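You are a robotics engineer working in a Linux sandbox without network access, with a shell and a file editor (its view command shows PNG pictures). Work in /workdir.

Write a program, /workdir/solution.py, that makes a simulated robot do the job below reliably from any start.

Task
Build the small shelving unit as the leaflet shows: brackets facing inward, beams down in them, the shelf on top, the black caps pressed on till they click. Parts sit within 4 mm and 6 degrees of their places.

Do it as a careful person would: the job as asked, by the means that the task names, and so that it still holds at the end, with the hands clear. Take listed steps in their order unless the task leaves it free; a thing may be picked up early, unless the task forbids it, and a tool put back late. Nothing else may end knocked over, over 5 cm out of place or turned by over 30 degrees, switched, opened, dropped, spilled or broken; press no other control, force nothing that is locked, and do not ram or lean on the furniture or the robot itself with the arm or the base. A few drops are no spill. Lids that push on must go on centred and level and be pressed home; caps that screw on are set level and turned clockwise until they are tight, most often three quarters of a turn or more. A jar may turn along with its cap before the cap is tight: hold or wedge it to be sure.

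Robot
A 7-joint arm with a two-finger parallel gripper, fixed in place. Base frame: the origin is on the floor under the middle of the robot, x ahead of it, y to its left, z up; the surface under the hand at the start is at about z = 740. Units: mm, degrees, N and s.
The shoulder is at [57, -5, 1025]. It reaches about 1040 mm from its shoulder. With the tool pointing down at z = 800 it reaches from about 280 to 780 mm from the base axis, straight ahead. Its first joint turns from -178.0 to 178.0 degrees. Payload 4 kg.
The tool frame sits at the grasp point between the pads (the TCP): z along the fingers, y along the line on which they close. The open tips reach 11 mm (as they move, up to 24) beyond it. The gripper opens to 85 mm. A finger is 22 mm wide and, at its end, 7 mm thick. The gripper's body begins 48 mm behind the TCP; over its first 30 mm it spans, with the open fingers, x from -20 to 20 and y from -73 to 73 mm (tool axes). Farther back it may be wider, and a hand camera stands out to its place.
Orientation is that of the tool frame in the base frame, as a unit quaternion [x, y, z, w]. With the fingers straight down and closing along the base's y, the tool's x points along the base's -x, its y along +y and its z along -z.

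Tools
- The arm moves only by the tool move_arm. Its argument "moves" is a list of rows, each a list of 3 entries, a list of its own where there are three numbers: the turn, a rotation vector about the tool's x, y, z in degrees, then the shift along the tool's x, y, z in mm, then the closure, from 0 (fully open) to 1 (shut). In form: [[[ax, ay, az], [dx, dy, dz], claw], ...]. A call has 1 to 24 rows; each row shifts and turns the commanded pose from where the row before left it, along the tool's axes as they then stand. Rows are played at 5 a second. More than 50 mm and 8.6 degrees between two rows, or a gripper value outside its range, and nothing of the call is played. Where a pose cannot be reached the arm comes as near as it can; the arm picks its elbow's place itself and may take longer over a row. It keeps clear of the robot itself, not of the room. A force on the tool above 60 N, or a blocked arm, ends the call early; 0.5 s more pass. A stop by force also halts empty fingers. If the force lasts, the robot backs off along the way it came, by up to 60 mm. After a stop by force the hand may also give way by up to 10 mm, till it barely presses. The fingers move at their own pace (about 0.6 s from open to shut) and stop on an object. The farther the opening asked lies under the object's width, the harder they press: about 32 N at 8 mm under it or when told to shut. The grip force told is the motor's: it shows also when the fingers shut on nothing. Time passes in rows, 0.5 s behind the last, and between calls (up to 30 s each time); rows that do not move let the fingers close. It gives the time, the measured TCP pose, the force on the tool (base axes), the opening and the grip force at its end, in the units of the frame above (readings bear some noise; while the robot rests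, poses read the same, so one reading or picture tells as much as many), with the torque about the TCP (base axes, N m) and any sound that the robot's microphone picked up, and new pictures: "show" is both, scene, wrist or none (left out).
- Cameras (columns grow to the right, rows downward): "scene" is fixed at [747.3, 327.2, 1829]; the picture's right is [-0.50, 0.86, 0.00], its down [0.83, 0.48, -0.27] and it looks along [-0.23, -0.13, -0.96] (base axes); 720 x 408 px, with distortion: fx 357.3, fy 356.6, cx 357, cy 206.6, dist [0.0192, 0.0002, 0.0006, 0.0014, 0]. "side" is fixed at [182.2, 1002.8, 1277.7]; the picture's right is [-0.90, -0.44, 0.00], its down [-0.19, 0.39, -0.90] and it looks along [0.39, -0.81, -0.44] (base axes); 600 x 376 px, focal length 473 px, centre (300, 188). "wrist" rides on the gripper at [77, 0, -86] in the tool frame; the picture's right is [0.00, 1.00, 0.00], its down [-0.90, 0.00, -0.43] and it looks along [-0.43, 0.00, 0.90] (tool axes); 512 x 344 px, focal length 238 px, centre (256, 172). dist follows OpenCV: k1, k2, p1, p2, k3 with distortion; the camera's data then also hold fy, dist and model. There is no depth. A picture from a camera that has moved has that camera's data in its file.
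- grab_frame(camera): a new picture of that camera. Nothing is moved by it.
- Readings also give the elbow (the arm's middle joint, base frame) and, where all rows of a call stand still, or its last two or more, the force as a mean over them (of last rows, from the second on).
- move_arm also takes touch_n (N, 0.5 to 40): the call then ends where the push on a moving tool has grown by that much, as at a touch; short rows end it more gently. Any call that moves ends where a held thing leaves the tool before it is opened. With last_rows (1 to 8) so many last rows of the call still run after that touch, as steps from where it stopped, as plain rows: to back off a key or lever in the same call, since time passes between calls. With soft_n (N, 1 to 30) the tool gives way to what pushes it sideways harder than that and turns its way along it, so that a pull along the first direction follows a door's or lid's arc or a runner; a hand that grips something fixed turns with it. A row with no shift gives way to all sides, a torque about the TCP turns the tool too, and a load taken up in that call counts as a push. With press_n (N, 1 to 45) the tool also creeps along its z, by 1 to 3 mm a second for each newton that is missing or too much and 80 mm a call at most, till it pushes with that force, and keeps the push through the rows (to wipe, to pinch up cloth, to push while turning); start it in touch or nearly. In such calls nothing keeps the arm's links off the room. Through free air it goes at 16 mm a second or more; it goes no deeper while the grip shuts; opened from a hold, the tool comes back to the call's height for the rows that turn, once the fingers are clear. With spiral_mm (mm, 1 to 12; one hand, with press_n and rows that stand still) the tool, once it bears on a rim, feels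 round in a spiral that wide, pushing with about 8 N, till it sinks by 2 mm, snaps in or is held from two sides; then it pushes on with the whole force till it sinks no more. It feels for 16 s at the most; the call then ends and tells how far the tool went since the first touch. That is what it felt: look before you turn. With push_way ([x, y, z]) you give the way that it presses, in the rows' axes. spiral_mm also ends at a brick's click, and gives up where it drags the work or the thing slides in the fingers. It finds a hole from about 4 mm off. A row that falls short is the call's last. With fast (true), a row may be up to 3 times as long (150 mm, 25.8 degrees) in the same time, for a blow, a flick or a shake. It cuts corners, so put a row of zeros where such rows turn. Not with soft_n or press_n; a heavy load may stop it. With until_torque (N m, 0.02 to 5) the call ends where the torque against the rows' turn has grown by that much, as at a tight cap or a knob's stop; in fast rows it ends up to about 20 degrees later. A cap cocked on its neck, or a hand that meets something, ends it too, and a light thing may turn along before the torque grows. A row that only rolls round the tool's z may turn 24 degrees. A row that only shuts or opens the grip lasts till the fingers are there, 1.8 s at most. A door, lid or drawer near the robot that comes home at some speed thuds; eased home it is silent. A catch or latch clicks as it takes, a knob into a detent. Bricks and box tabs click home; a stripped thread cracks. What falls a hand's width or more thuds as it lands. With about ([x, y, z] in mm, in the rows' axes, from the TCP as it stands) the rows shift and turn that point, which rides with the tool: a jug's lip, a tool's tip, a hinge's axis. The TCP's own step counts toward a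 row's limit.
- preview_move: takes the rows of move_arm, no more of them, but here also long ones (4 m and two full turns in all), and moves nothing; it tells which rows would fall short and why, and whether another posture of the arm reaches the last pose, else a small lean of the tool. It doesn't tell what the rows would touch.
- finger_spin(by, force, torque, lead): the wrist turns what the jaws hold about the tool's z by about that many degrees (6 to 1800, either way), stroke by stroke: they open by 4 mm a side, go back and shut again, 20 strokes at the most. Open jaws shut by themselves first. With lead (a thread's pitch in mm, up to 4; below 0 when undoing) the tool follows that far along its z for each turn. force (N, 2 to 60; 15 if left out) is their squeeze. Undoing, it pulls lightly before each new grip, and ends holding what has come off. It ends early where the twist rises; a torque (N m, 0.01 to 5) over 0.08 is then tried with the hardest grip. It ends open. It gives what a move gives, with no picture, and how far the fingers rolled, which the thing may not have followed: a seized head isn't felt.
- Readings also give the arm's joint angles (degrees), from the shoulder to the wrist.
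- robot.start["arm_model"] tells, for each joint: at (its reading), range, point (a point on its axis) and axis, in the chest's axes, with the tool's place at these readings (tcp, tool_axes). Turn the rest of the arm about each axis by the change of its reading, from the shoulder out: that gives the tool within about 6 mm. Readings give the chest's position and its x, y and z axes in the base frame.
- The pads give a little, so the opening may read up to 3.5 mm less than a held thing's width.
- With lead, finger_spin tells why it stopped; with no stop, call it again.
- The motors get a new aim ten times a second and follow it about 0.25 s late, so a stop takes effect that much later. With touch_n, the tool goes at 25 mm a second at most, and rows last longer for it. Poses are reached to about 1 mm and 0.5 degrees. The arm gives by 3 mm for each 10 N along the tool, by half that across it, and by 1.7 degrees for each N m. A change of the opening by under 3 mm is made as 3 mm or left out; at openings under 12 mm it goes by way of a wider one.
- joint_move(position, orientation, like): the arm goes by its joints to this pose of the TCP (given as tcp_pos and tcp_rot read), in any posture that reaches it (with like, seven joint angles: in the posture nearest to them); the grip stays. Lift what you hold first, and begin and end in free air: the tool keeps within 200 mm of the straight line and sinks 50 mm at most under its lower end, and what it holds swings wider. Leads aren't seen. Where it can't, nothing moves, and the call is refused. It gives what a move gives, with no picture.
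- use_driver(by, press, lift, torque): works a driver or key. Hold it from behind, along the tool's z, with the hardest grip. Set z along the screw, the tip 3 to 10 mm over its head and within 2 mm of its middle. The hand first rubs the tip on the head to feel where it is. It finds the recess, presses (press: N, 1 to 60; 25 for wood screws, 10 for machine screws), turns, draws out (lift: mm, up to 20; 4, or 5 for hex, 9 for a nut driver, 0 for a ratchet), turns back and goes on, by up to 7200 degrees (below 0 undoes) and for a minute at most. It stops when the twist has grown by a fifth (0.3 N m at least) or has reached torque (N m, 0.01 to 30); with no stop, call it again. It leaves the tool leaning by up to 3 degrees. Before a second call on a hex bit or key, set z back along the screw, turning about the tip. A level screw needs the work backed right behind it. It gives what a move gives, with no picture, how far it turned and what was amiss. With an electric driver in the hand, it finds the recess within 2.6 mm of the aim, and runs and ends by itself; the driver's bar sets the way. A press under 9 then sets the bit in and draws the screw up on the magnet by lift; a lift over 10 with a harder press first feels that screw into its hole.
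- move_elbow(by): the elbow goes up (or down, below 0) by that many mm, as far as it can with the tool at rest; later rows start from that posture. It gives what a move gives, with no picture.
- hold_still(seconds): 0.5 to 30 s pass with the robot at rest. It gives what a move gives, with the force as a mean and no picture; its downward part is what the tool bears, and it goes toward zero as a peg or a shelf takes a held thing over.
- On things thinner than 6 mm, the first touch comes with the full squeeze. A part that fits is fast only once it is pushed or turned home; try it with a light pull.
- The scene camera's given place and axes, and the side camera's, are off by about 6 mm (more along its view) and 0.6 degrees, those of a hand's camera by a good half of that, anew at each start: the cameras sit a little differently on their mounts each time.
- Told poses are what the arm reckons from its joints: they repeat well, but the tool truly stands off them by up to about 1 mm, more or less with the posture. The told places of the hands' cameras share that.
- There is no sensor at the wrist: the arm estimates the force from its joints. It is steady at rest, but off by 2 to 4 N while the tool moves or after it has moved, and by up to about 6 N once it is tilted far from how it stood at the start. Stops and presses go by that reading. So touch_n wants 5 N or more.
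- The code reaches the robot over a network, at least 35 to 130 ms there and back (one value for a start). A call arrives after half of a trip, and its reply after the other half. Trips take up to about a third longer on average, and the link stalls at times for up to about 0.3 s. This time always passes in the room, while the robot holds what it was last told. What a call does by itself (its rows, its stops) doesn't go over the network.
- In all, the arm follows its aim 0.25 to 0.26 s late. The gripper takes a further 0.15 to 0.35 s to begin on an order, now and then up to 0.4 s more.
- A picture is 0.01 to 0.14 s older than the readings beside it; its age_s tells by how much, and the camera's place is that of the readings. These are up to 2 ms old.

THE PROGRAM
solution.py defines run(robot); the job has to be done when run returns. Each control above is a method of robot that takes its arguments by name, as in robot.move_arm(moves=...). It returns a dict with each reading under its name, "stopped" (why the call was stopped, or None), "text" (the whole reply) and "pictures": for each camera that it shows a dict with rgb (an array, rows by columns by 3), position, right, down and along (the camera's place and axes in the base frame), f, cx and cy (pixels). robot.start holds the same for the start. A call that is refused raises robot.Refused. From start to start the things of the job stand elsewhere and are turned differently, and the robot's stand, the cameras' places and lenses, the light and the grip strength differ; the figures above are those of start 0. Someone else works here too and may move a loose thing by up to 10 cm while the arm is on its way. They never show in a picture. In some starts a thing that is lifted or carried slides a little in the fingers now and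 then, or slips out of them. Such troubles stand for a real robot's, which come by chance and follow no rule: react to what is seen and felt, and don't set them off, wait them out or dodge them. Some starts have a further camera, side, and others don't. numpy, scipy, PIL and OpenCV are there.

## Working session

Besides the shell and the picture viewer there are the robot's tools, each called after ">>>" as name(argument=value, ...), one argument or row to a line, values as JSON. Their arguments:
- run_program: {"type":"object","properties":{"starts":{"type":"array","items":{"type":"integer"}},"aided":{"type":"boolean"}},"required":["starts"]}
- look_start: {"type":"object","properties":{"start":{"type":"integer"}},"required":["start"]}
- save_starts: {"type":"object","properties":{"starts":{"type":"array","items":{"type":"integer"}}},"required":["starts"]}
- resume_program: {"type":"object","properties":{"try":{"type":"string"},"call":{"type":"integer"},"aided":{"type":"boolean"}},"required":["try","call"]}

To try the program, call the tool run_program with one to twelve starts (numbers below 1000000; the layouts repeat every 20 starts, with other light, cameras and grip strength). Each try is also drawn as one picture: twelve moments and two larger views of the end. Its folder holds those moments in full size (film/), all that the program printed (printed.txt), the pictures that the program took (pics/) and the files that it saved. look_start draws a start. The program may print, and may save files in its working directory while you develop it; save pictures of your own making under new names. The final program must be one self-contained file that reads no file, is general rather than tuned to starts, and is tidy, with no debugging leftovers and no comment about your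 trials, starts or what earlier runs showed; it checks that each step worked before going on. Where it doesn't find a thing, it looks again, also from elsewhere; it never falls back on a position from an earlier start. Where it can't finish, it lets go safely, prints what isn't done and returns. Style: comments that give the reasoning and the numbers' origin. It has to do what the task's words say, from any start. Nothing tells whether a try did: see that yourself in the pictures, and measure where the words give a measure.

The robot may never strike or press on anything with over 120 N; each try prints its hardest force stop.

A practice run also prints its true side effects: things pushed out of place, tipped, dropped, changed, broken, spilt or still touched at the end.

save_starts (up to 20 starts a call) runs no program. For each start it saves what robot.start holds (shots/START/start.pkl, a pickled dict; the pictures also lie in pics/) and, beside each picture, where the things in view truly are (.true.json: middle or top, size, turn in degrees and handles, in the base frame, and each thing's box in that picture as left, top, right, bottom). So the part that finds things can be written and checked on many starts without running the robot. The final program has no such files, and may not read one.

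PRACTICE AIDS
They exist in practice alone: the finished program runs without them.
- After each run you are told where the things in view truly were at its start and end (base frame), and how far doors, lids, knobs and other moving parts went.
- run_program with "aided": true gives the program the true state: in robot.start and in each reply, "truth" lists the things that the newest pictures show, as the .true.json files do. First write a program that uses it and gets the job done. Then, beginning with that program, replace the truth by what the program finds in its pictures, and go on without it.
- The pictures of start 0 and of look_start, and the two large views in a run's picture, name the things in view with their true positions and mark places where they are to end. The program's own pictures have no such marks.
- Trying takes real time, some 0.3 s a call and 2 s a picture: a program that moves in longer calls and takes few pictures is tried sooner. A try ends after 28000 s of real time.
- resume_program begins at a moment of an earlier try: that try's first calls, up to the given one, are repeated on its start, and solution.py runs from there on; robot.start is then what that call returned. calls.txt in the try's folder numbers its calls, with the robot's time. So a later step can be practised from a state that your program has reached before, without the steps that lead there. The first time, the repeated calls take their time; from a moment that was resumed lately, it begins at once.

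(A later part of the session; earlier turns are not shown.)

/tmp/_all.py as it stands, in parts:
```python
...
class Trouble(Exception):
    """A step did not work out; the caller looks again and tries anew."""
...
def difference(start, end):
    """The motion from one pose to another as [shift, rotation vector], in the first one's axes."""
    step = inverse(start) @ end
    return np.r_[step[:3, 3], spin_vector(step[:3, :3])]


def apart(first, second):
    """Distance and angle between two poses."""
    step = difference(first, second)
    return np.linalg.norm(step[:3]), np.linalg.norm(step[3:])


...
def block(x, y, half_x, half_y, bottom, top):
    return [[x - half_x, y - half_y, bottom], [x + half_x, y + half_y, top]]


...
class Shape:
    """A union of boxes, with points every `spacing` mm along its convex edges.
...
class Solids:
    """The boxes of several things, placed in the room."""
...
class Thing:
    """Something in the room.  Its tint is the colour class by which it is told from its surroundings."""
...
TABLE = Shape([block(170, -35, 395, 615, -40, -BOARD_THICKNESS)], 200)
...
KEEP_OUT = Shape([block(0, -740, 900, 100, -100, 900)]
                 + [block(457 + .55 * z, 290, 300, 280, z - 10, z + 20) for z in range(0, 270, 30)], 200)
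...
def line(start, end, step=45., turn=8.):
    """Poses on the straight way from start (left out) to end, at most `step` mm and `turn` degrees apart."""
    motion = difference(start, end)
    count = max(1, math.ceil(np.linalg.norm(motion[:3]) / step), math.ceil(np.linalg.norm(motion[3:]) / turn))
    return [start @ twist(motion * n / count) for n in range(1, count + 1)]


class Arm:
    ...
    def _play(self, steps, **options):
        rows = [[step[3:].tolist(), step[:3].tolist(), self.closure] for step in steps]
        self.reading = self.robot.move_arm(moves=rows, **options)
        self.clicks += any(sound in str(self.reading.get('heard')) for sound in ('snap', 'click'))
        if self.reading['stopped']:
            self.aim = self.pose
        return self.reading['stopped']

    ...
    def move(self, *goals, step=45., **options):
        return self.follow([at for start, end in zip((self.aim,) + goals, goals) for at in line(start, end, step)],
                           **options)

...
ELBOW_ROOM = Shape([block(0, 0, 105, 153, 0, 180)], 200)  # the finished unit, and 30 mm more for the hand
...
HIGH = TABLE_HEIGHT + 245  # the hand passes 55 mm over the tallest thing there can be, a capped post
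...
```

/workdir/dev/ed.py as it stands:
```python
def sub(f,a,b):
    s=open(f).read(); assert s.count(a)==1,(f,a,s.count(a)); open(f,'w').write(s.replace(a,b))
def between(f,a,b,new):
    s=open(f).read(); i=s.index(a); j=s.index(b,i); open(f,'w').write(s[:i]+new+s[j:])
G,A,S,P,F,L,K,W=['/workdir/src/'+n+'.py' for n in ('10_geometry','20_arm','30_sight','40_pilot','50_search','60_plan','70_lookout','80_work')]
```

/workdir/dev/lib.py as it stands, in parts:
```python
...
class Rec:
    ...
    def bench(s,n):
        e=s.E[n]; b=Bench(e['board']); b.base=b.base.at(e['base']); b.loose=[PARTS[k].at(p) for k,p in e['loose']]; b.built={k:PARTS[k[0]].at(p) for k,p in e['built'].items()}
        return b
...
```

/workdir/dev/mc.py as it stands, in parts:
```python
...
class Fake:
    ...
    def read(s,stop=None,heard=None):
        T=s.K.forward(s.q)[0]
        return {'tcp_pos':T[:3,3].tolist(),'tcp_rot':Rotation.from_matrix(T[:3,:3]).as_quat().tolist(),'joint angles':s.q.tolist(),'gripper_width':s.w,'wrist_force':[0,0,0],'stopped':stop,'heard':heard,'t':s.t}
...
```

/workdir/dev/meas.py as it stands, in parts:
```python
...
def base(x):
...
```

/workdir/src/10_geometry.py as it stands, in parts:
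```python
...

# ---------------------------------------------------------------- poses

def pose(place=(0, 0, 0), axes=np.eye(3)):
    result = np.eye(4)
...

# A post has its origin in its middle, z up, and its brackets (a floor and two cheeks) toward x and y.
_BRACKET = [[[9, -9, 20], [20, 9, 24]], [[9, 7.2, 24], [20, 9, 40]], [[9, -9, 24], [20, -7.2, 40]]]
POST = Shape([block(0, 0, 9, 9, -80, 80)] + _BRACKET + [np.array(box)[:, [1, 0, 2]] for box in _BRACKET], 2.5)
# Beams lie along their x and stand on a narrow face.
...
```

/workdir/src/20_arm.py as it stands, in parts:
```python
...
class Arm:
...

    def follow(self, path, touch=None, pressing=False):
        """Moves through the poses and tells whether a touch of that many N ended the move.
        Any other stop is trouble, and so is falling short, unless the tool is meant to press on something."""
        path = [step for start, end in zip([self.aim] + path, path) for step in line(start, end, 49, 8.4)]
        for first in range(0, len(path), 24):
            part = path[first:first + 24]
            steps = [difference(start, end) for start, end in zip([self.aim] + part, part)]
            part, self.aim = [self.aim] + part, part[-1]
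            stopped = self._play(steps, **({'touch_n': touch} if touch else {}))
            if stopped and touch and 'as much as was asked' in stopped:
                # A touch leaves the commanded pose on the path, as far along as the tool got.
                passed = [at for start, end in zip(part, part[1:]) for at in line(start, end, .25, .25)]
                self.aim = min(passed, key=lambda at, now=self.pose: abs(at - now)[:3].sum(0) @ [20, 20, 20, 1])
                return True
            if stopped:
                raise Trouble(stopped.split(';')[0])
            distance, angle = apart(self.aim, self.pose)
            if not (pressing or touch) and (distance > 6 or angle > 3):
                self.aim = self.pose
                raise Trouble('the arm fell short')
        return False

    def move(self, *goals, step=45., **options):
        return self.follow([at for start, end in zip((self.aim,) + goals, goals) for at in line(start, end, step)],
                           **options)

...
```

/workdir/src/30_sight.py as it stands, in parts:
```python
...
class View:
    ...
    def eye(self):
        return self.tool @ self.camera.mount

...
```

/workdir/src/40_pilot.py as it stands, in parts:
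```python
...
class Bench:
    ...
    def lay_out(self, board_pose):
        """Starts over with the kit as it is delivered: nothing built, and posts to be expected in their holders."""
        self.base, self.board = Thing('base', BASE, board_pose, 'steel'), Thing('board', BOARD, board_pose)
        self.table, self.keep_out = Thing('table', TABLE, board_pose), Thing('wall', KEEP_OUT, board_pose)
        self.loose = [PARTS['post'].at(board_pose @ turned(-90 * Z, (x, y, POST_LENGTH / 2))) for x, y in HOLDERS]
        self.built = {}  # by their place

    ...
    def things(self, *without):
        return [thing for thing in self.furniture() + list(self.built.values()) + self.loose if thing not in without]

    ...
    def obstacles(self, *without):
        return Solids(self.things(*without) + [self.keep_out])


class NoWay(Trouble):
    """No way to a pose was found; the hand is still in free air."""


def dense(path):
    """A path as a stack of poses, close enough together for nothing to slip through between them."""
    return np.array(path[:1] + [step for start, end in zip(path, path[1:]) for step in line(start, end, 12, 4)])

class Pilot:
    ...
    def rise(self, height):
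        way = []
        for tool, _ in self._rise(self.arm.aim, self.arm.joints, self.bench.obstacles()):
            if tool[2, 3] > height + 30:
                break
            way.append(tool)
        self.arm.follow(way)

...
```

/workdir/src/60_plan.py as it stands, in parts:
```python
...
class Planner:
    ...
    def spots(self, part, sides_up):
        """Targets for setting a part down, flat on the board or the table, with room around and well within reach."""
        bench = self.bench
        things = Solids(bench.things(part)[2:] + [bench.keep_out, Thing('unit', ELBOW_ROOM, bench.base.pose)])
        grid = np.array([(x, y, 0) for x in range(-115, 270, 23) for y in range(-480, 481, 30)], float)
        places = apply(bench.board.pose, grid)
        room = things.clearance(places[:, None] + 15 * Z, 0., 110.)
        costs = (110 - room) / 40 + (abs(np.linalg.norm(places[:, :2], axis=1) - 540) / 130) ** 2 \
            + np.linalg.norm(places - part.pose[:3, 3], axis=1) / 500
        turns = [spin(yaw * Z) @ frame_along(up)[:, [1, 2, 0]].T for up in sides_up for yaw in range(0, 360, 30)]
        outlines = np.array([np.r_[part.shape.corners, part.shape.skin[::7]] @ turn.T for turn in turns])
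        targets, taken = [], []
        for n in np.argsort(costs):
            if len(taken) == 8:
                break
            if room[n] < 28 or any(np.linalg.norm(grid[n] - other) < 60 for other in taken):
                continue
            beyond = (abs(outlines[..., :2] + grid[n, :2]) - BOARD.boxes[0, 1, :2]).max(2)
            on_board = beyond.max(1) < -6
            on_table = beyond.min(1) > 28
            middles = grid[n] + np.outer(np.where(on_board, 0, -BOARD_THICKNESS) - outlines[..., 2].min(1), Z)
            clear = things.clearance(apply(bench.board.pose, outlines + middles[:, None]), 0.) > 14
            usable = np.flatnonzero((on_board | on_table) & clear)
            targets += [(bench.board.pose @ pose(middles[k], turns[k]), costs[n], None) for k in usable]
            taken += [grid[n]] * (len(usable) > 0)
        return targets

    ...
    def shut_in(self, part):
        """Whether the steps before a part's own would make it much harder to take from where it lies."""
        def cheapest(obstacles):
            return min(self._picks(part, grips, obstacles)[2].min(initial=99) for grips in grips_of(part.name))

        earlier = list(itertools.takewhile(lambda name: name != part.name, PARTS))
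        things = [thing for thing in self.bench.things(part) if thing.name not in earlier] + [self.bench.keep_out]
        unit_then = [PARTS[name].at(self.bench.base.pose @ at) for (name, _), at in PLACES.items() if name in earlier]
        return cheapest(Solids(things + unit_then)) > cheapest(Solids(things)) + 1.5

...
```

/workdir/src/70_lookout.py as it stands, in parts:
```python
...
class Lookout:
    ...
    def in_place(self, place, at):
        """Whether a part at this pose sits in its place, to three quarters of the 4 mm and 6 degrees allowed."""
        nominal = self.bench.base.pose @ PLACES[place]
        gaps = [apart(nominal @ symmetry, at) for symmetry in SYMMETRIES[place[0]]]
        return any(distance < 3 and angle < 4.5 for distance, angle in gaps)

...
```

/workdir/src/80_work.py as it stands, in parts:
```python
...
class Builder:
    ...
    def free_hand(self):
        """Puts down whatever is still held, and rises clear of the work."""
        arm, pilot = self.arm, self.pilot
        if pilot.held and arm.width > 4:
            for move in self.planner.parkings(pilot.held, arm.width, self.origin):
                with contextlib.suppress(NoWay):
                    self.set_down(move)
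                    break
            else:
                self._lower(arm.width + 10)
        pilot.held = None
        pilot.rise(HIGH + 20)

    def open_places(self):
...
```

View /workdir/v/a.png

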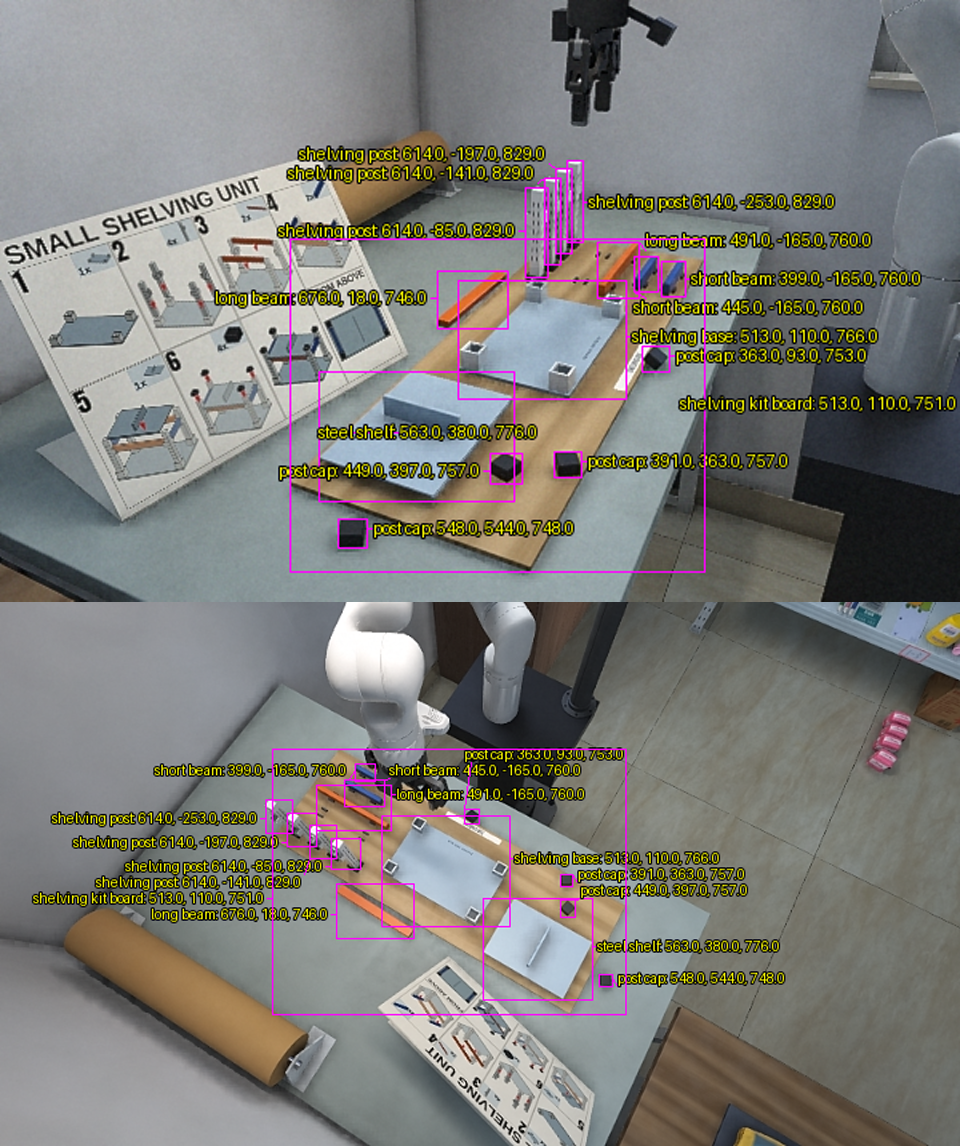

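```bash
cd /workdir && cp -r src src_bak22 && cat > dev/e16.py <<'E'
from ed import *
sub(G,'''

# A post has its origin''','''
# The same in the robot's frame: its stand and column, and all that is behind them, such as the scene camera's pole.
ROBOT = Shape([block(0, 0, 115, 240, 0, 1080), block(-300, 0, 330, 900, 0, 2000)], 200)

# A post has its origin''')
sub(G,'''

# ---------------------------------------------------------------- poses''','''

class NoWay(Trouble):
    """No way to a pose was found; the hand is still in free air."""


# ---------------------------------------------------------------- poses''')
sub(P,'''class NoWay(Trouble):
    """No way to a pose was found; the hand is still in free air."""


''','')
sub(P,'''        self.table, self.keep_out = Thing('table', TABLE, board_pose), Thing('wall', KEEP_OUT, board_pose)
''','''        self.table = Thing('table', TABLE, board_pose)
        self.keep_out = [Thing('wall', KEEP_OUT, board_pose), Thing('robot', ROBOT, np.eye(4))]
''')
sub(P,"Solids(self.things(*without) + [self.keep_out])","Solids(self.things(*without) + self.keep_out)")
sub(L,"[2:] + [bench.keep_out, Thing('unit', ELBOW_ROOM, bench.base.pose)])","[2:] + bench.keep_out + [Thing('unit', ELBOW_ROOM, bench.base.pose)])")
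sub(L,"if thing.name not in earlier] + [self.bench.keep_out]","if thing.name not in earlier] + self.bench.keep_out")
between(A,'''    def follow(self''','''    def move(self''','''    def _got_to(self, path):
        """The number of the pose that is nearest to the tool's; a radian counts as much as 40 mm."""
        return np.argmin(abs(np.array(path) - self.pose)[:, :3].sum(1) @ [20, 20, 20, 1])

    def follow(self, path, touch=None, pressing=False):
        """Moves through the poses and tells whether a touch of that many N ended the move.
        Any other stop is trouble, and so is falling short, unless the tool is meant to press on something."""
        path = [step for start, end in zip([self.aim] + path, path) for step in line(start, end, 49, 8.4)]
        for first in range(0, len(path), 24):
            part = [self.aim] + path[first:first + 24]
            self.aim = part[-1]
            stopped = self._play([difference(start, end) for start, end in zip(part, part[1:])],
                                 **({'touch_n': touch} if touch else {}))
            if stopped and touch and 'as much as was asked' in stopped:
                # A touch leaves the commanded pose on the path, as far along as the tool got.
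                passed = [at for start, end in zip(part, part[1:]) for at in line(start, end, .25, .25)]
                self.aim = passed[self._got_to(passed)]
                return True
            if stopped:
                raise Trouble(stopped.split(';')[0])
            distance, angle = apart(self.aim, self.pose)
            if not (pressing or touch) and (distance > 6 or angle > 3):
                # This may be a dead end, where the robot keeps clear of itself; the way it came is known to be open.
                self.aim = self.pose
                self.follow(part[:self._got_to(part)][:-5:-1], pressing=True)
                raise NoWay('the arm fell short')
        return False

''')
sub(K,"return any(distance < 3 and angle < 4.5 for distance, angle in gaps)","""# A cap is too small for its tilt to be seen that well; its click has told that it sits square.
        return any(distance < 3 and (angle < 4.5 or place[0] == 'cap') for distance, angle in gaps)""")
sub(W,'''        pilot.rise(HIGH + 20)
''','''        with contextlib.suppress(NoWay):  # then the next move finds its own way out
            pilot.rise(HIGH + 20)
''')
E
cd dev && python3 e16.py && cd .. && grep -n "keep_out" src/* dev/*.py | grep -v "^dev/e" | cut -c1-160; cat dev/build.py; cat src/30_sight.py
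```

```text
src/40_pilot.py:13:        self.keep_out = [Thing('wall', KEEP_OUT, board_pose), Thing('robot', ROBOT, np.eye(4))]
src/40_pilot.py:31:        return Solids(self.things(*without) + self.keep_out)
src/50_search.py:15:    plain = np.array([half[:2].min() > 50 and thing.tint != part.tint and thing is not bench.keep_out
src/60_plan.py:176:        things = Solids(bench.things(part)[2:] + bench.keep_out + [Thing('unit', ELBOW_ROOM, bench.base.pose)])
src/60_plan.py:292:        things = [thing for thing in self.bench.things(part) if thing.name not in earlier] + self.bench.keep_out
#!/usr/bin/env python3
"""build.py [extra dev files...] -> /workdir/solution.py"""
import sys,glob
text=''.join(open(f).read() for f in sorted(glob.glob('/workdir/src/*.py')))
for f in sys.argv[1:]: text+='\n'+open(f).read()
open('/workdir/solution.py','w').write(text.rstrip('\n')+'\n')
compile(text,'solution.py','exec')
print(len(text.split('\n')),'lines')
# ---------------------------------------------------------------- pictures

def camera_pose(picture):
    axes = np.array([picture['right'], picture['down'], picture['along']]).T
    return pose(picture['position'], Rotation.from_matrix(axes).as_matrix())


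def sample(image, places):
    """The image's values at an array of (column, row) places with two leading dimensions."""
    places = np.ascontiguousarray(places, np.float32)
    return cv2.remap(image, places, None, cv2.INTER_LINEAR, borderMode=cv2.BORDER_REPLICATE)


def ramp(values, low, high):
    return np.clip((values - low) / (high - low), 0, 1).astype(np.float32)


class Camera:
    """The wrist camera.  Its told mount is off by some mm; `error` holds that, once it is calibrated."""

    def __init__(self, picture, tool):
        self.told_mount = inverse(tool) @ camera_pose(picture)
        self.error = np.eye(4)
        self.wood, self.gains = np.zeros(3, np.float32), np.ones(3, np.float32)  # set by balance_colours
        self.focal = picture['f']
        self.centre = np.array([picture['cx'], picture['cy']]) - .5
        self.size = np.array(picture['rgb'].shape[1::-1])
        columns, rows = np.meshgrid(*(np.arange(n) for n in self.size))
        self.rays = self.ray(np.stack([columns, rows], -1))

    @property
    def mount(self):
        return self.told_mount @ self.error

    def ray(self, pixels):
        flat = (np.asarray(pixels) - self.centre) / self.focal
        return np.concatenate([flat, np.ones_like(flat[..., :1])], -1)

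    def project(self, points):
        """Pixels of points in the camera's frame; those behind the camera land far outside the picture."""
        return points[..., :2] / np.maximum(points[..., 2:], 1) * self.focal + self.centre

    def open_sight(self, width):
        """Mask of the pixels that the hand leaves free at this opening."""
        covered = np.ones(self.size[::-1], np.uint8)
        covered[1:-1, 1:-1] = 0
        for hull in hand_hulls(width):
            pixels = self.project(apply(inverse(self.mount), hull))
            cv2.fillConvexPoly(covered, cv2.convexHull(np.round(pixels).astype(np.int32)), 1)
        return cv2.dilate(covered, np.ones((5, 5), np.uint8)) == 0

    def free(self, sight, pixels):
        pixels = np.clip(np.round(pixels), 0, self.size - 1).astype(int)
        return sight[pixels[..., 1], pixels[..., 0]]


class View:
    """A picture of the wrist camera."""

    def __init__(self, camera, picture, width):
        self.camera, self.width, self.rgb = camera, width, picture['rgb']
        # The camera's axes are told with one more digit than the tool's, so the tool's pose is taken from them.
        self.tool = camera_pose(picture) @ inverse(camera.told_mount)
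        self.smooth = cv2.GaussianBlur(self.rgb.astype(np.float32), (0, 0), .7)
        self.slopes = [cv2.Sobel(self.smooth, cv2.CV_32F, dx, 1 - dx, scale=1 / 8) for dx in (1, 0)]
        # Most of a picture is plain, so its median slope is the grain; an edge has to stand out from that.
        self.faint = 2 + 3 * np.median(np.linalg.norm(self.slopes[0], axis=2))
        self.sight = camera.open_sight(width)

    @property
    def eye(self):
        return self.tool @ self.camera.mount

    def pixels(self, points):
        return self.camera.project(apply(inverse(self.eye), points))

    def colours(self):
        """Logarithms of red over green, of blue over green and of the brightness, measured from the board's."""
        red, green, blue = cv2.split(np.log(self.smooth + 4))
        return (cv2.merge([red - green, blue - green, (red + green + blue) / 3]) - self.camera.wood) * self.camera.gains

    def tints(self):
        """How much each pixel looks like each kind of part, from 0 to 1.  The limits lie between the values
        measured for (redness, blueness, brightness): long beam (.45, -.3, -.2), short beam (-.5, .8, -.4),
        cap (-.2, .3, -.9), shelf and base (-.28, .36, .3), post (-.18, .28, any), table (-.23, .27, .05)."""
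        redness, blueness, brightness = cv2.split(self.colours())
        orange, blue = ramp(redness, .08, .25), ramp(blueness - redness, .72, .95)
        # Exposure and shade vary, so darkness is measured from the median of 130 px around.
        coarse = np.where(self.sight, brightness, np.median(brightness[self.sight]))[::4, ::4]
        around = cv2.medianBlur(np.clip(coarse * 60 + 128, 0, 255).astype(np.uint8), 33).astype(np.float32)
        darkness = (cv2.resize(around, brightness.shape[::-1]) - 128) / 60 - brightness
        black = ramp(.6 * np.clip(blueness, 0, .3) + darkness, .35, .8) * (1 - orange) * (1 - blue)
        steel = ramp(blueness - redness, .52, .59) * (1 - blue) * (1 - black)
        # A post is as grey as the table, but it is a bar under 21 px wide that is lighter or darker.
        grey = ramp(blueness - redness, .15, .3) * (1 - blue)
        contrast = np.max([cv2.morphologyEx(cv2.GaussianBlur(brightness, (0, 0), 1), hat, np.ones((21, 21)))
                           for hat in (cv2.MORPH_TOPHAT, cv2.MORPH_BLACKHAT)], 0)
        bar = cv2.morphologyEx(ramp(contrast, .08, .18), cv2.MORPH_CLOSE, np.ones((7, 7))) * grey
        return {'orange': orange, 'blue': blue, 'black': black, 'steel': steel, 'grey': grey, 'grey bar': bar}

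    def render(self, solids):
        """For each pixel, the depth of the nearest box and its number (-1 where there is none)."""
        eye = self.eye
        depth, owner = np.full(self.sight.shape, np.inf, np.float32), np.full(self.sight.shape, -1)
        for n, (axes, middle, half) in enumerate(zip(solids.axes, solids.middles, solids.halves)):
            pixels = self.pixels(middle + corners([-half, half]) @ axes.T)
            low, high = (np.clip(end, 0, self.camera.size).astype(int) for end in (pixels.min(0), pixels.max(0) + 2))
            window = np.s_[low[1]:high[1], low[0]:high[0]]
            entry = solids.entry(n, eye[:3, 3], self.camera.rays[window] @ eye[:3, :3].T)
            owner[window][entry < depth[window]] = n
            depth[window] = np.minimum(depth[window], entry)
        return depth, owner


def balance_colours(base, views):
    """Takes the camera's colour cast, its saturation and the strength of the light from the wood around the
    base and from the base's plate, which is made to read .62 in blueness less redness."""
    def colour(xs, ys):
        points = apply(base.pose, [(x, y, 0) for x in xs for y in ys])
        return np.median(np.concatenate([sample(view.colours(), view.pixels(points)[None])[0] for view in views]), 0)

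    wood, plate = colour((-110, -95, 95, 110), range(-140, 141, 20)), colour((-40, 0, 40), range(-80, 81, 20))
    gain = .62 / max((plate - wood) @ [-1, 1, 0], .3)
    views[0].camera.wood, views[0].camera.gains = wood, np.float32([gain, gain, 1])


def find_board(pictures, middle=(500, 50), span=800, cell=5):
    """The board's rough pose and how well it matched: it is the warm-coloured oblong around the cold base."""
    grid = np.arange(-span, span + 1., cell)
    points = np.stack(np.broadcast_arrays(grid[:, None] + middle[0], grid + middle[1], TABLE_HEIGHT + 9), -1)
    total, count = np.zeros(points.shape[:2]), np.zeros(points.shape[:2])
    for picture in pictures:
        local = apply(inverse(camera_pose(picture)), points.reshape(-1, 3)).reshape(points.shape)
        flat = local[..., :2] / np.maximum(local[..., 2:], 1)
        radial = 1 + picture.get('dist', [0])[0] * (flat ** 2).sum(-1, keepdims=True)
        pixels = flat * radial * picture['f'] + [picture['cx'] - .5, picture['cy'] - .5]
        colour = np.log(sample(picture['rgb'], pixels) + 20.)
        seen = ((pixels > 0) & (pixels < picture['rgb'].shape[1::-1])).all(-1) & (np.abs(flat) < 1.5).all(-1)
        if seen.any():
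            warmth = colour[..., 0] - colour[..., 2]
            total += seen * np.clip(warmth - np.percentile(warmth[seen], 30), 0, .5)
            count += seen
    warmth = (total / np.maximum(count, 1)).astype(np.float32)
    half = 470 // cell
    offsets = np.stack(np.meshgrid(*[np.arange(-half, half + 1.) * cell] * 2, indexing='ij'), -1)
    best = (-1, None)
    for yaw in np.arange(-45, 45.1, 1.5):
        x, y = np.moveaxis(offsets @ spin(yaw * Z)[:2, :2], -1, 0)
        wood = (abs(x) < 140) & (abs(y) < 400) & ~((abs(x) < 78) & (abs(y) < 126))
        cold = (abs(x) < 180) & (abs(y) < 440) & ~wood
        wood &= ~((x > -25) & (x < 125) & (y > 165) & (y < 375))  # the shelf's rack may be full or empty
        pattern = (wood / wood.sum() - cold / cold.sum()).astype(np.float32)
        _, match, _, (j, i) = cv2.minMaxLoc(cv2.filter2D(warmth, -1, pattern, borderType=cv2.BORDER_CONSTANT))
        best = max(best, (match, turned(yaw * Z, points[i, j])), key=lambda entry: entry[0])
    return best[1], best[0]


# ---------------------------------------------------------------- fitting edges

class Edges:
    """The edges of a thing that a view should show, each with the likeliest edge found near it in the picture."""

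    def __init__(self, view, thing, reach, others=None):
        shape, eye, camera = thing.shape, view.eye, view.camera
        to_camera = inverse(eye) @ thing.pose
        heights = np.einsum('nkj,nj->nk', shape.normals, inverse(to_camera)[:3, 3] - shape.points)
        facing = heights > 0
        # Of a chamfer's two edges, the outline is the one on the face that is seen more edge-on.
        blend = np.where(facing.all(1, keepdims=True), .5, abs(heights) > abs(heights[:, ::-1]))
        local = apply(to_camera, shape.points - np.einsum('nk,nkj->nj', blend * shape.bevels[:, None], shape.normals))
        pixels = camera.project(local)
        shown = np.flatnonzero(facing.any(1) & (local[:, 2] > 30) & camera.free(view.sight, pixels))
        for solids in (Solids([thing]) if len(shape.boxes) > 1 else None, others):
            if solids:
                shown = shown[~solids.hide(eye[:3, 3], apply(thing.pose, shape.points[shown]))]
        self.count = len(shown)
        self.points, self.tangents = shape.points[shown], shape.tangents[shown]
        self.local, pixels = local[shown], pixels[shown]
        self.outline = ~facing[shown].all(1)
        along = camera.project(self.local + self.tangents @ to_camera[:3, :3].T) - pixels
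        outward = camera.project(self.local + shape.normals[shown].sum(1) @ to_camera[:3, :3].T) - pixels
        across = unit(along)[:, ::-1] * [1, -1]
        across *= np.where((across * outward).sum(1, keepdims=True) < 0, -1, 1)
        # How far each edge moves across itself in the picture, in pixels, for a mm in the camera's frame.
        self.pull = np.c_[across, -(across * self.local[:, :2]).sum(1) / self.local[:, 2]] \
            * camera.focal / self.local[:, 2:]
        own_pull = self.pull @ to_camera[:3, :3]
        self.jacobian = np.c_[own_pull, np.radians(np.cross(self.points, own_pull))]
        # Edges seen nearly end-on crowd their points together; inner edges are often too faint to see.
        self.worth = np.minimum(1, np.linalg.norm(along, axis=1) * self.local[:, 2] / camera.focal) \
            * np.where(self.outline, 1, .4)
        self.offset, self.strength = self._search(view, thing.tint, pixels, across, reach)

    def _search(self, view, tint, pixels, across, reach):
        if not self.count:
            return np.zeros(0), np.zeros(0)
        steps = np.arange(-math.ceil(reach) - 1., math.ceil(reach) + 2)
        places = pixels[:, None] + across[:, None] * steps[:, None]
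        right, down = (sample(slope, places) for slope in view.slopes)
        a, b = across[:, None, :1], across[:, None, 1:]
        slope = np.linalg.norm(right * a + down * b, axis=2)
        clean = np.maximum(slope - .7 * np.linalg.norm(right * b - down * a, axis=2), 0)
        strength = clean ** 2 / (clean ** 2 + view.faint ** 2)
        if tint in ('orange', 'blue', 'black'):  # on the outline, the thing's colour or its shaded side has to end
            inside, outside = (np.maximum(sample(view.tints[tint], at), .6 * sample(view.tints['black'], at))
                               for at in (places - 2.5 * across[:, None], places + 2.5 * across[:, None]))
            strength *= np.where(self.outline[:, None], ramp(inside - outside, -.05, .5), inside * outside)
        peak = (slope[:, 1:-1] > slope[:, :-2]) & (slope[:, 1:-1] >= slope[:, 2:])
        strength = strength[:, 1:-1] * peak * view.camera.free(view.sight, places[:, 1:-1])
        best = np.argmax(strength * slope[:, 1:-1] ** .5 * np.exp(-(steps[1:-1] / reach) ** 2), axis=1)
        rows = np.arange(self.count)
        before, at, after = (slope[rows, best + n] for n in range(3))
        between = np.clip((before - after) / np.minimum(2 * (before - 2 * at + after), -1e-6), -.5, .5)
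        return steps[best + 1] + between, strength[rows, best]

    def weights(self, residuals, reach):
        """Weights for least squares.  Neighbouring points err alike, so each counts as if it erred by 1.5 px."""
        return self.worth * self.strength / (1 + (residuals / max(.7, reach / 3)) ** 2) ** 2 / 1.5 ** 2

    def support(self):
        """The worth of the edge points that the picture bears out, and that of all, by the axis they run along."""
        return np.array([self.strength * np.exp(-.5 * (self.offset / 1.2) ** 2) * self.worth, self.worth]) @ self.tangents


def trust(sigmas, frame=np.eye(4)):
    """Information matrix of a prior whose sigmas (mm, degrees) hold in `frame`, given in the thing's own frame."""
    axes, place = frame[:3, :3].T, frame[:3, 3]
    carry = np.block([[axes, np.radians(axes @ np.cross(np.eye(3), place).T)], [np.zeros((3, 3)), axes]])
    return carry.T @ np.diag(1 / np.square(sigmas)) @ carry


LOOSE = trust([20, 20, 20, 30, 30, 30])
FINE, WIDE = (4, 2.5, 2), (9, 6, 4, 2.5, 2)  # reaches of the edge search in pixels, round by round


def support(thing, views, others=None):
    """The share of a thing's edges that the views bear out; 0 if they show hardly any.  The few edges across
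    a long thing are all that tells where it ends, so each direction counts by the cube root of its worth."""
    found, total = np.sum([Edges(view, thing, 2, others).support() for view in views], axis=0) + [[0], [1e-6]]
    return np.average(found / total, weights=np.cbrt(total) * np.minimum(total, 3)) * min(total.sum() / 15, 1)


def fit(thing, views, others=None, prior=LOOSE, reaches=WIDE, resting=False):
    """The thing moved so that its edges lie on those in the views, and their support there.
    A resting thing is kept out of the others: the shadow at its foot would draw it into the ground."""
    fitted = thing
    for reach in reaches:
        found = [Edges(view, fitted, reach, others) for view in views]
        gone, step = difference(thing.pose, fitted.pose), np.zeros(6)
        lifts, depths = np.zeros((0, 6)), np.zeros(0)
        if resting:
            numbers, ways, depths = others.contacts(apply(fitted.pose, thing.shape.skin), 4.)
            ways = ways @ fitted.pose[:3, :3]
            lifts = np.c_[ways, np.radians(np.cross(thing.shape.skin[numbers], ways))]
        for _ in range(4):
            sunk = depths > lifts @ step - .05
            matrix = prior + 10 * lifts[sunk].T @ lifts[sunk]
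            vector = -prior @ gone + 10 * lifts[sunk].T @ depths[sunk]
            for edges in found:
                weighted = edges.jacobian.T * edges.weights(edges.offset - edges.jacobian @ step, reach)
                matrix += weighted @ edges.jacobian
                vector += weighted @ edges.offset
            step = np.linalg.solve(matrix, vector)
        fitted = fitted.at(fitted.pose @ twist(step))
    return fitted, support(fitted, views, others)


def calibrate(base, views, others):
    """Fits the base's pose and the error of the camera's mount together, from views of the base all round."""
    camera = views[0].camera
    level = turned(heading(base.pose[:3, 0]) * Z, np.r_[base.pose[:2, 3], TABLE_HEIGHT + BOARD_THICKNESS])
    # The base lies level on a table of about the told height; the mount is true to some 4 mm (more along
    # the view) and 0.4 degrees.
    prior = np.diag(1 / np.square([30, 30, .4, .03, .03, 10, 4, 4, 8, .4, .4, .4]))
    for reach in (9, 7, 5, 4, 3, 2, 2):
        found = [Edges(view, base, reach, others) for view in views]
        gone, step = np.r_[difference(level, base.pose), difference(np.eye(4), camera.error)], np.zeros(12)
        for _ in range(4):
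            matrix, vector = prior.copy(), -prior @ gone
            for edges in found:
                jacobian = np.c_[edges.jacobian, -edges.pull, -np.radians(np.cross(edges.local, edges.pull))]
                weighted = jacobian.T * edges.weights(edges.offset - jacobian @ step, reach)
                matrix += weighted @ jacobian
                vector += weighted @ edges.offset
            step = np.linalg.solve(matrix, vector)
        base, camera.error = base.at(base.pose @ twist(step[:6])), camera.error @ twist(step[6:])
    for view in views:
        view.sight = camera.open_sight(view.width)
    return base, support(base, views, others)
```

```bash
cd /workdir && cat src/50_search.py
```

```text
# ---------------------------------------------------------------- finding the parts

CELL = 4.
POST_STANDS = [(x, y, POST_LENGTH / 2) for x, y in HOLDERS] \
    + [(x * SOCKET_X, y * SOCKET_Y, PLATE_THICKNESS + POST_LENGTH / 2) for x, y in CORNERS]


def tinted_cells(part, views, bench):
    """Places over the table that have the part's tint in most views which show them, and are no known thing."""
    grid = bench.table.pose @ pose([-210, -630, -5], CELL * np.eye(3))
    columns, rows = np.meshgrid(np.arange(128, dtype=np.float32), np.arange(298, dtype=np.float32))
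    votes, counts = np.zeros((2, 51, *rows.shape), np.float32)
    solids = Solids(bench.obstacles().things + [Thing('label', LABEL, bench.board.pose)])
    # Small things and the leaflet show all sorts of colours, so only large, plain faces count as background.
    plain = np.array([half[:2].min() > 50 and thing.tint != part.tint and thing is not bench.keep_out
                      for thing, half in zip(solids.owners, solids.halves)] + [False])
    wooden = np.array([thing is bench.board for thing in solids.owners] + [False])
    for view in views:
        camera, evidence = view.camera, view.tints[part.tint]
        if part.name == 'cap':  # a dark patch of over 45 px is a shadow
            evidence = cv2.morphologyEx(evidence, cv2.MORPH_TOPHAT, np.ones((45, 45)))
        depth, owner = view.render(solids)
        if part.name == 'post':  # only on the wood does its grey stand out
            evidence = np.where(wooden[owner], evidence, view.tints['grey bar'])
        background = cv2.erode((plain[owner] & view.sight).astype(np.uint8), np.ones((3, 3)))
        maps = cv2.merge([evidence, background * np.minimum(depth, 1e4)])
        lens = np.c_[np.diag([camera.focal, camera.focal, 1])[:, :2], np.r_[camera.centre, 1]]
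        projection = (lens @ (inverse(view.eye) @ grid)[:3]).astype(np.float32)
        for layer in range(len(votes)):
            plane = np.c_[projection[:, :2], projection[:, 3] + layer * projection[:, 2]]
            seen = cv2.warpPerspective(maps, plane, rows.shape[::-1], flags=cv2.WARP_INVERSE_MAP | cv2.INTER_NEAREST)
            distance = plane[2, 0] * columns + plane[2, 1] * rows + plane[2, 2]
            shown = (distance > 0) & (distance < seen[..., 1])
            votes[layer] += seen[..., 0] * shown
            counts[layer] += shown
    # The .8 keeps out what only one view shows, which tells nothing about depth.
    cells = apply(grid, np.argwhere(votes / (counts + .8) > .56)[:, ::-1])
    if part.name in ('cap', 'shelf') and len(cells):  # these stay close to what they lie on
        cells = cells[solids.clearance(cells[:, None], 0.) < 22]
    return cells


def densest_bar(cells, length, radius):
    """Middle and direction of the bar of this size that holds the most cells, and which cells those are."""
    def inside(middle, direction):
        along = (cells - middle) @ direction
        return (abs(along) < length / 2 + CELL) & (((cells - middle) ** 2).sum(1) - along ** 2 < radius ** 2)

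    ends = cells[np.random.default_rng(0).integers(len(cells), size=(3000, 2))]
    ends = ends[np.linalg.norm(ends[:, 0] - ends[:, 1], axis=1) < length][:150]
    members = max((inside(pair.mean(0), unit(pair[0] - pair[1])) for pair in ends), key=np.sum)
    for _ in range(4):
        middle = cells[members].mean(0)
        direction = np.linalg.svd(cells[members] - middle, full_matrices=False)[2][0]
        members = inside(middle, direction)
    return middle, direction, members


def densest_lump(cells):
    """The same for a cap.  Patches of shade hold more cells than it does, but have still more around them."""
    near, around = (KDTree(cells).query_ball_point(cells, radius, return_length=True) for radius in (17, 40))
    members = np.linalg.norm(cells - cells[np.argmax(near ** 2 / around)], axis=1) < 20
    return cells[members].mean(0), X, members


def frame_along(direction):
    """Axes with x along the direction and y level."""
    side = unit(np.cross(Z, direction) + 1e-6 * Y)
    return np.c_[direction, side, np.cross(direction, side)]


def guesses(name, middle, direction):
    """Poses from which to start fitting a part that lies about there, its longest side about that way."""
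    along = pose(middle, frame_along(direction))
    if name == 'cap':  # flat, tipped or on its side
        return [turned(yaw * Z, middle) @ turned(tip * X) @ turned(twirl * Z)
                for tip, yaws, twirls in ((0, (0, 30, 60), (0,)), (32, range(0, 360, 45), (0, 30, 60)),
                                          (90, range(0, 180, 30), (0,)))
                for yaw in yaws for twirl in twirls]
    if name == 'shelf':
        return [turned((heading(direction) + yaw) * Z, middle) for yaw in range(0, 180, 10)]
    if name == 'post':
        return [along @ turned(end * Y) @ turned(roll * Z) for end in (-90, 90) for roll in range(0, 360, 30)]
    return [along @ turned(roll * X, (0, side, 0)) for roll in (0, 90, -25, 25) for side in (-7, 0, 7)]


def headroom(part, at, others):
    """How far the part can sink from this pose; below 0 if it has sunk into something, by up to 10 mm.
    It is taken 3 mm smaller all round, so that it does not catch on an edge that it merely lies next to."""
    points = apply(at, part.shape.skin) + part.shape.inward @ at[:3, :3].T * [1, 1, 0]
    return others.travel(points + 10 * Z, -Z) - 10


def landed(part, start, others):
    """The pose raised or lowered till the part touches what is under it, if that is near."""
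    sink = headroom(part, start, others)
    return shifted(start, -sink * Z) if sink < 30 else start


def levelled(at):
    """The pose turned the shortest way till one of its axes is upright, and the angle of that turn."""
    axis = np.argmax(abs(at[2, :3]))
    face = np.sign(at[2, axis]) * at[:3, axis]
    return pose(at[:3, 3], spin(unit(np.cross(face, Z)) * lean(face)) @ at[:3, :3]), lean(face)


def tint_share(part, views, others):
    """How much of what the views show of the part has its tint."""
    points = apply(part.pose, part.shape.boxes[0].mean(0) + .6 * (part.shape.points - part.shape.boxes[0].mean(0)))
    values = [np.zeros(1)]
    for view in views:
        pixels = view.pixels(points)
        shown = view.camera.free(view.sight, pixels) & ~others.hide(view.eye[:3, 3], points)
        values.append(sample(view.tints[part.tint], pixels[None])[0][shown])
    return np.concatenate(values).mean()


def best_fit(part, starts, views, others):
    """The best of the fits from these poses, and its score: its support, if it rests on something in its tint."""
    def scored(start, prior, reaches):
        fitted, share = fit(part.at(start), views, others, prior, reaches, resting=True)
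        depths = others.contacts(apply(fitted.pose, part.shape.skin), 5.)[2]
        rests = share > .25 and len(depths) > 0 and depths.max() < 2
        return fitted, share * float(ramp(tint_share(fitted, views, others), .15, .45)) if rests else 0

    def attempt(start, reaches):
        free, score = scored(start, LOOSE, reaches)
        flat, tilt = levelled(free.pose)
        if tilt > 15 or score < .3:
            return free, score * .87
        # Lying flat is far likelier than nearly so, which is worth an eighth of the score.
        stays_flat = trust([20, 20, .1, .03, .03, 30], pose(axes=flat[:3, :3].T))
        return best([scored(landed(part, flat, others), stays_flat, FINE), (free, score * .87)])

    def best(entries):
        return max(entries, key=lambda entry: entry[1])

    found = best([attempt(landed(part, start, others), reaches) for start in starts for reaches in (FINE, WIDE)])
    # A part fits nearly as well when slid along its long edges, so that is tried till it no longer helps.
    slides = [axis * share * size for axis, size in zip((X, Y, Z), np.diff(part.shape.boxes[0], axis=0)[0])
              if size > 100 for share in (-.14, -.06, .06, .14)]
    for _ in range(3):
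        earlier, found = found, best([found] + [attempt(found[0].pose @ pose(slide), WIDE) for slide in slides])
        if found[1] < earlier[1] + .02:
            break
    return found


def find_parts(name, count, views, bench):
    """Adds up to `count` parts of this kind that the views show to the bench's loose parts.
    Parts mostly score over .55 and look-alikes under .5, so the search goes on while there is doubt."""
    part, scores = PARTS[name], {}
    cells = tinted_cells(part, views, bench)
    _, width, length = np.sort(np.diff(part.shape.boxes[0], axis=0)[0])
    for _ in range(count + 7):
        if len(cells) < 20 or sum(score > .55 for score in scores.values()) == count:
            break
        middle, direction, members = densest_lump(cells) if name == 'cap' \
            else densest_bar(cells, length, max(width / 2 + CELL, 13))
        solids = bench.solids()
        showing = [view for view in views if view.camera.free(view.sight, view.pixels(middle))
                   and not solids.hide(view.eye[:3, 3], middle[None])[0]] or views
        nearest = sorted(showing, key=lambda view: np.linalg.norm(view.eye[:3, 3] - middle))[:4]
        starts = guesses(name, middle, direction)
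        if name == 'post':  # it may have slipped into a holder or a socket, where no fit would get from the rim
            starts += [bench.board.pose @ turned(yaw * Z, stand) for stand in POST_STANDS for yaw in range(0, 360, 90)
                       if np.linalg.norm(apply(bench.board.pose, stand) - middle) < 35]
        found, score = best_fit(part, starts, nearest, solids)
        if score > .4:
            bench.loose.append(found)
            scores[found] = score
            members |= Solids([found]).clearance(cells[:, None], 0.) < 10
        cells = cells[~members]
    for surplus in sorted(scores, key=scores.get, reverse=True)[count:]:
        bench.forget(surplus)
```

```bash
cd /workdir && cat > dev/e17.py <<'E'
from ed import *
sub(F,"thing is not bench.keep_out","thing not in bench.keep_out")
sub(A,'''                self.aim = self.pose
                self.follow(part[:self._got_to(part)][:-5:-1], pressing=True)
''','''                self.aim, behind = self.pose, part[:max(self._got_to(part), 1)]
                self.follow(behind[::-1][:4], pressing=True)
''')
E
cd dev && python3 e17.py && cd .. && python3 dev/build.py && awk 'length>120{print FILENAME": "FNR": "length}' src/* && python3 - <<'E'
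import ast,re
src=open('/workdir/solution.py').read(); t=ast.parse(src)
for n in ast.walk(t):
    if isinstance(n,(ast.FunctionDef,ast.ClassDef)):
        uses=len(re.findall(r'\b'+n.name+r'\b',src))
        if uses<2 and not n.name.startswith('__'): print('UNUSED',n.name)
print([ (n.name,n.end_lineno-n.lineno) for n in ast.walk(t) if isinstance(n,(ast.FunctionDef,ast.ClassDef)) and not ast.get_docstring(n) and not n.name.startswith('__')])
for n in t.body:
    if isinstance(n,ast.Assign):
        for nm in ast.walk(n.targets[0]):
            if isinstance(nm,ast.Name) and len(re.findall(r'\b'+nm.id+r'\b',src))<2: print('UNUSED',nm.id)
# unused locals / attributes
for n in ast.walk(t):
    if isinstance(n,ast.FunctionDef):
        st={x.id for x in ast.walk(n) if isinstance(x,ast.Name) and isinstance(x.ctx,ast.Store)}|{a.arg for a in n.args.args}
        ld={x.id for x in ast.walk(n) if isinstance(x,ast.Name) and isinstance(x.ctx,ast.Load)}
        if st-ld-{'_','self'}: print('local',n.name,st-ld-{'_','self'})
st={x.attr for x in ast.walk(t) if isinstance(x,ast.Attribute) and isinstance(x.ctx,ast.Store)}; ld={x.attr for x in ast.walk(t) if isinstance(x,ast.Attribute) and isinstance(x.ctx,ast.Load)}
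print('attrs',st-ld)
E
```

```text
2012 lines
src/30_sight.py: 223: 122
src/60_plan.py: 9: 122
src/60_plan.py: 116: 122
src/60_plan.py: 119: 122
src/60_plan.py: 132: 123
src/60_plan.py: 234: 121
src/70_lookout.py: 43: 122
src/70_lookout.py: 168: 125
src/80_work.py: 56: 121
src/80_work.py: 122: 121
src/80_work.py: 242: 126
src/80_work.py: 282: 122
UNUSED wrapped
[('pose', 3), ('spin_vector', 1), ('turned', 1), ('inverse', 1), ('shifted', 1), ('unit', 1), ('heading', 1), ('wrapped', 1), ('block', 1), ('corners', 1), ('camera_pose', 2), ('ramp', 1), ('grips_of', 10), ('outline', 1), ('run', 8), ('_near', 2), ('at', 1), ('wrist', 1), ('pose', 1), ('joints', 1), ('width', 1), ('force', 1), ('_play', 6), ('move', 2), ('rest', 3), ('mount', 1), ('ray', 2), ('free', 2), ('eye', 1), ('pixels', 1), ('colour', 2), ('_search', 20), ('forget', 2), ('furniture', 1), ('things', 1), ('solids', 1), ('obstacles', 1), ('clearance', 5), ('rise', 6), ('picture', 2), ('inside', 2), ('scored', 4), ('attempt', 7), ('best', 1), ('_to_unit', 3), ('_next', 17), ('missing', 2), ('_search', 3), ('one_end_first', 4), ('_let_go', 5), ('_hover', 2), ('set_down', 4), ('open_places', 1), ('angle', 1), ('free', 3), ('cheapest', 1), ('best', 1), ('refit', 2)]
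UNUSED BEAM_WIDTH
UNUSED CAP_WIDTH
attrs set()
```

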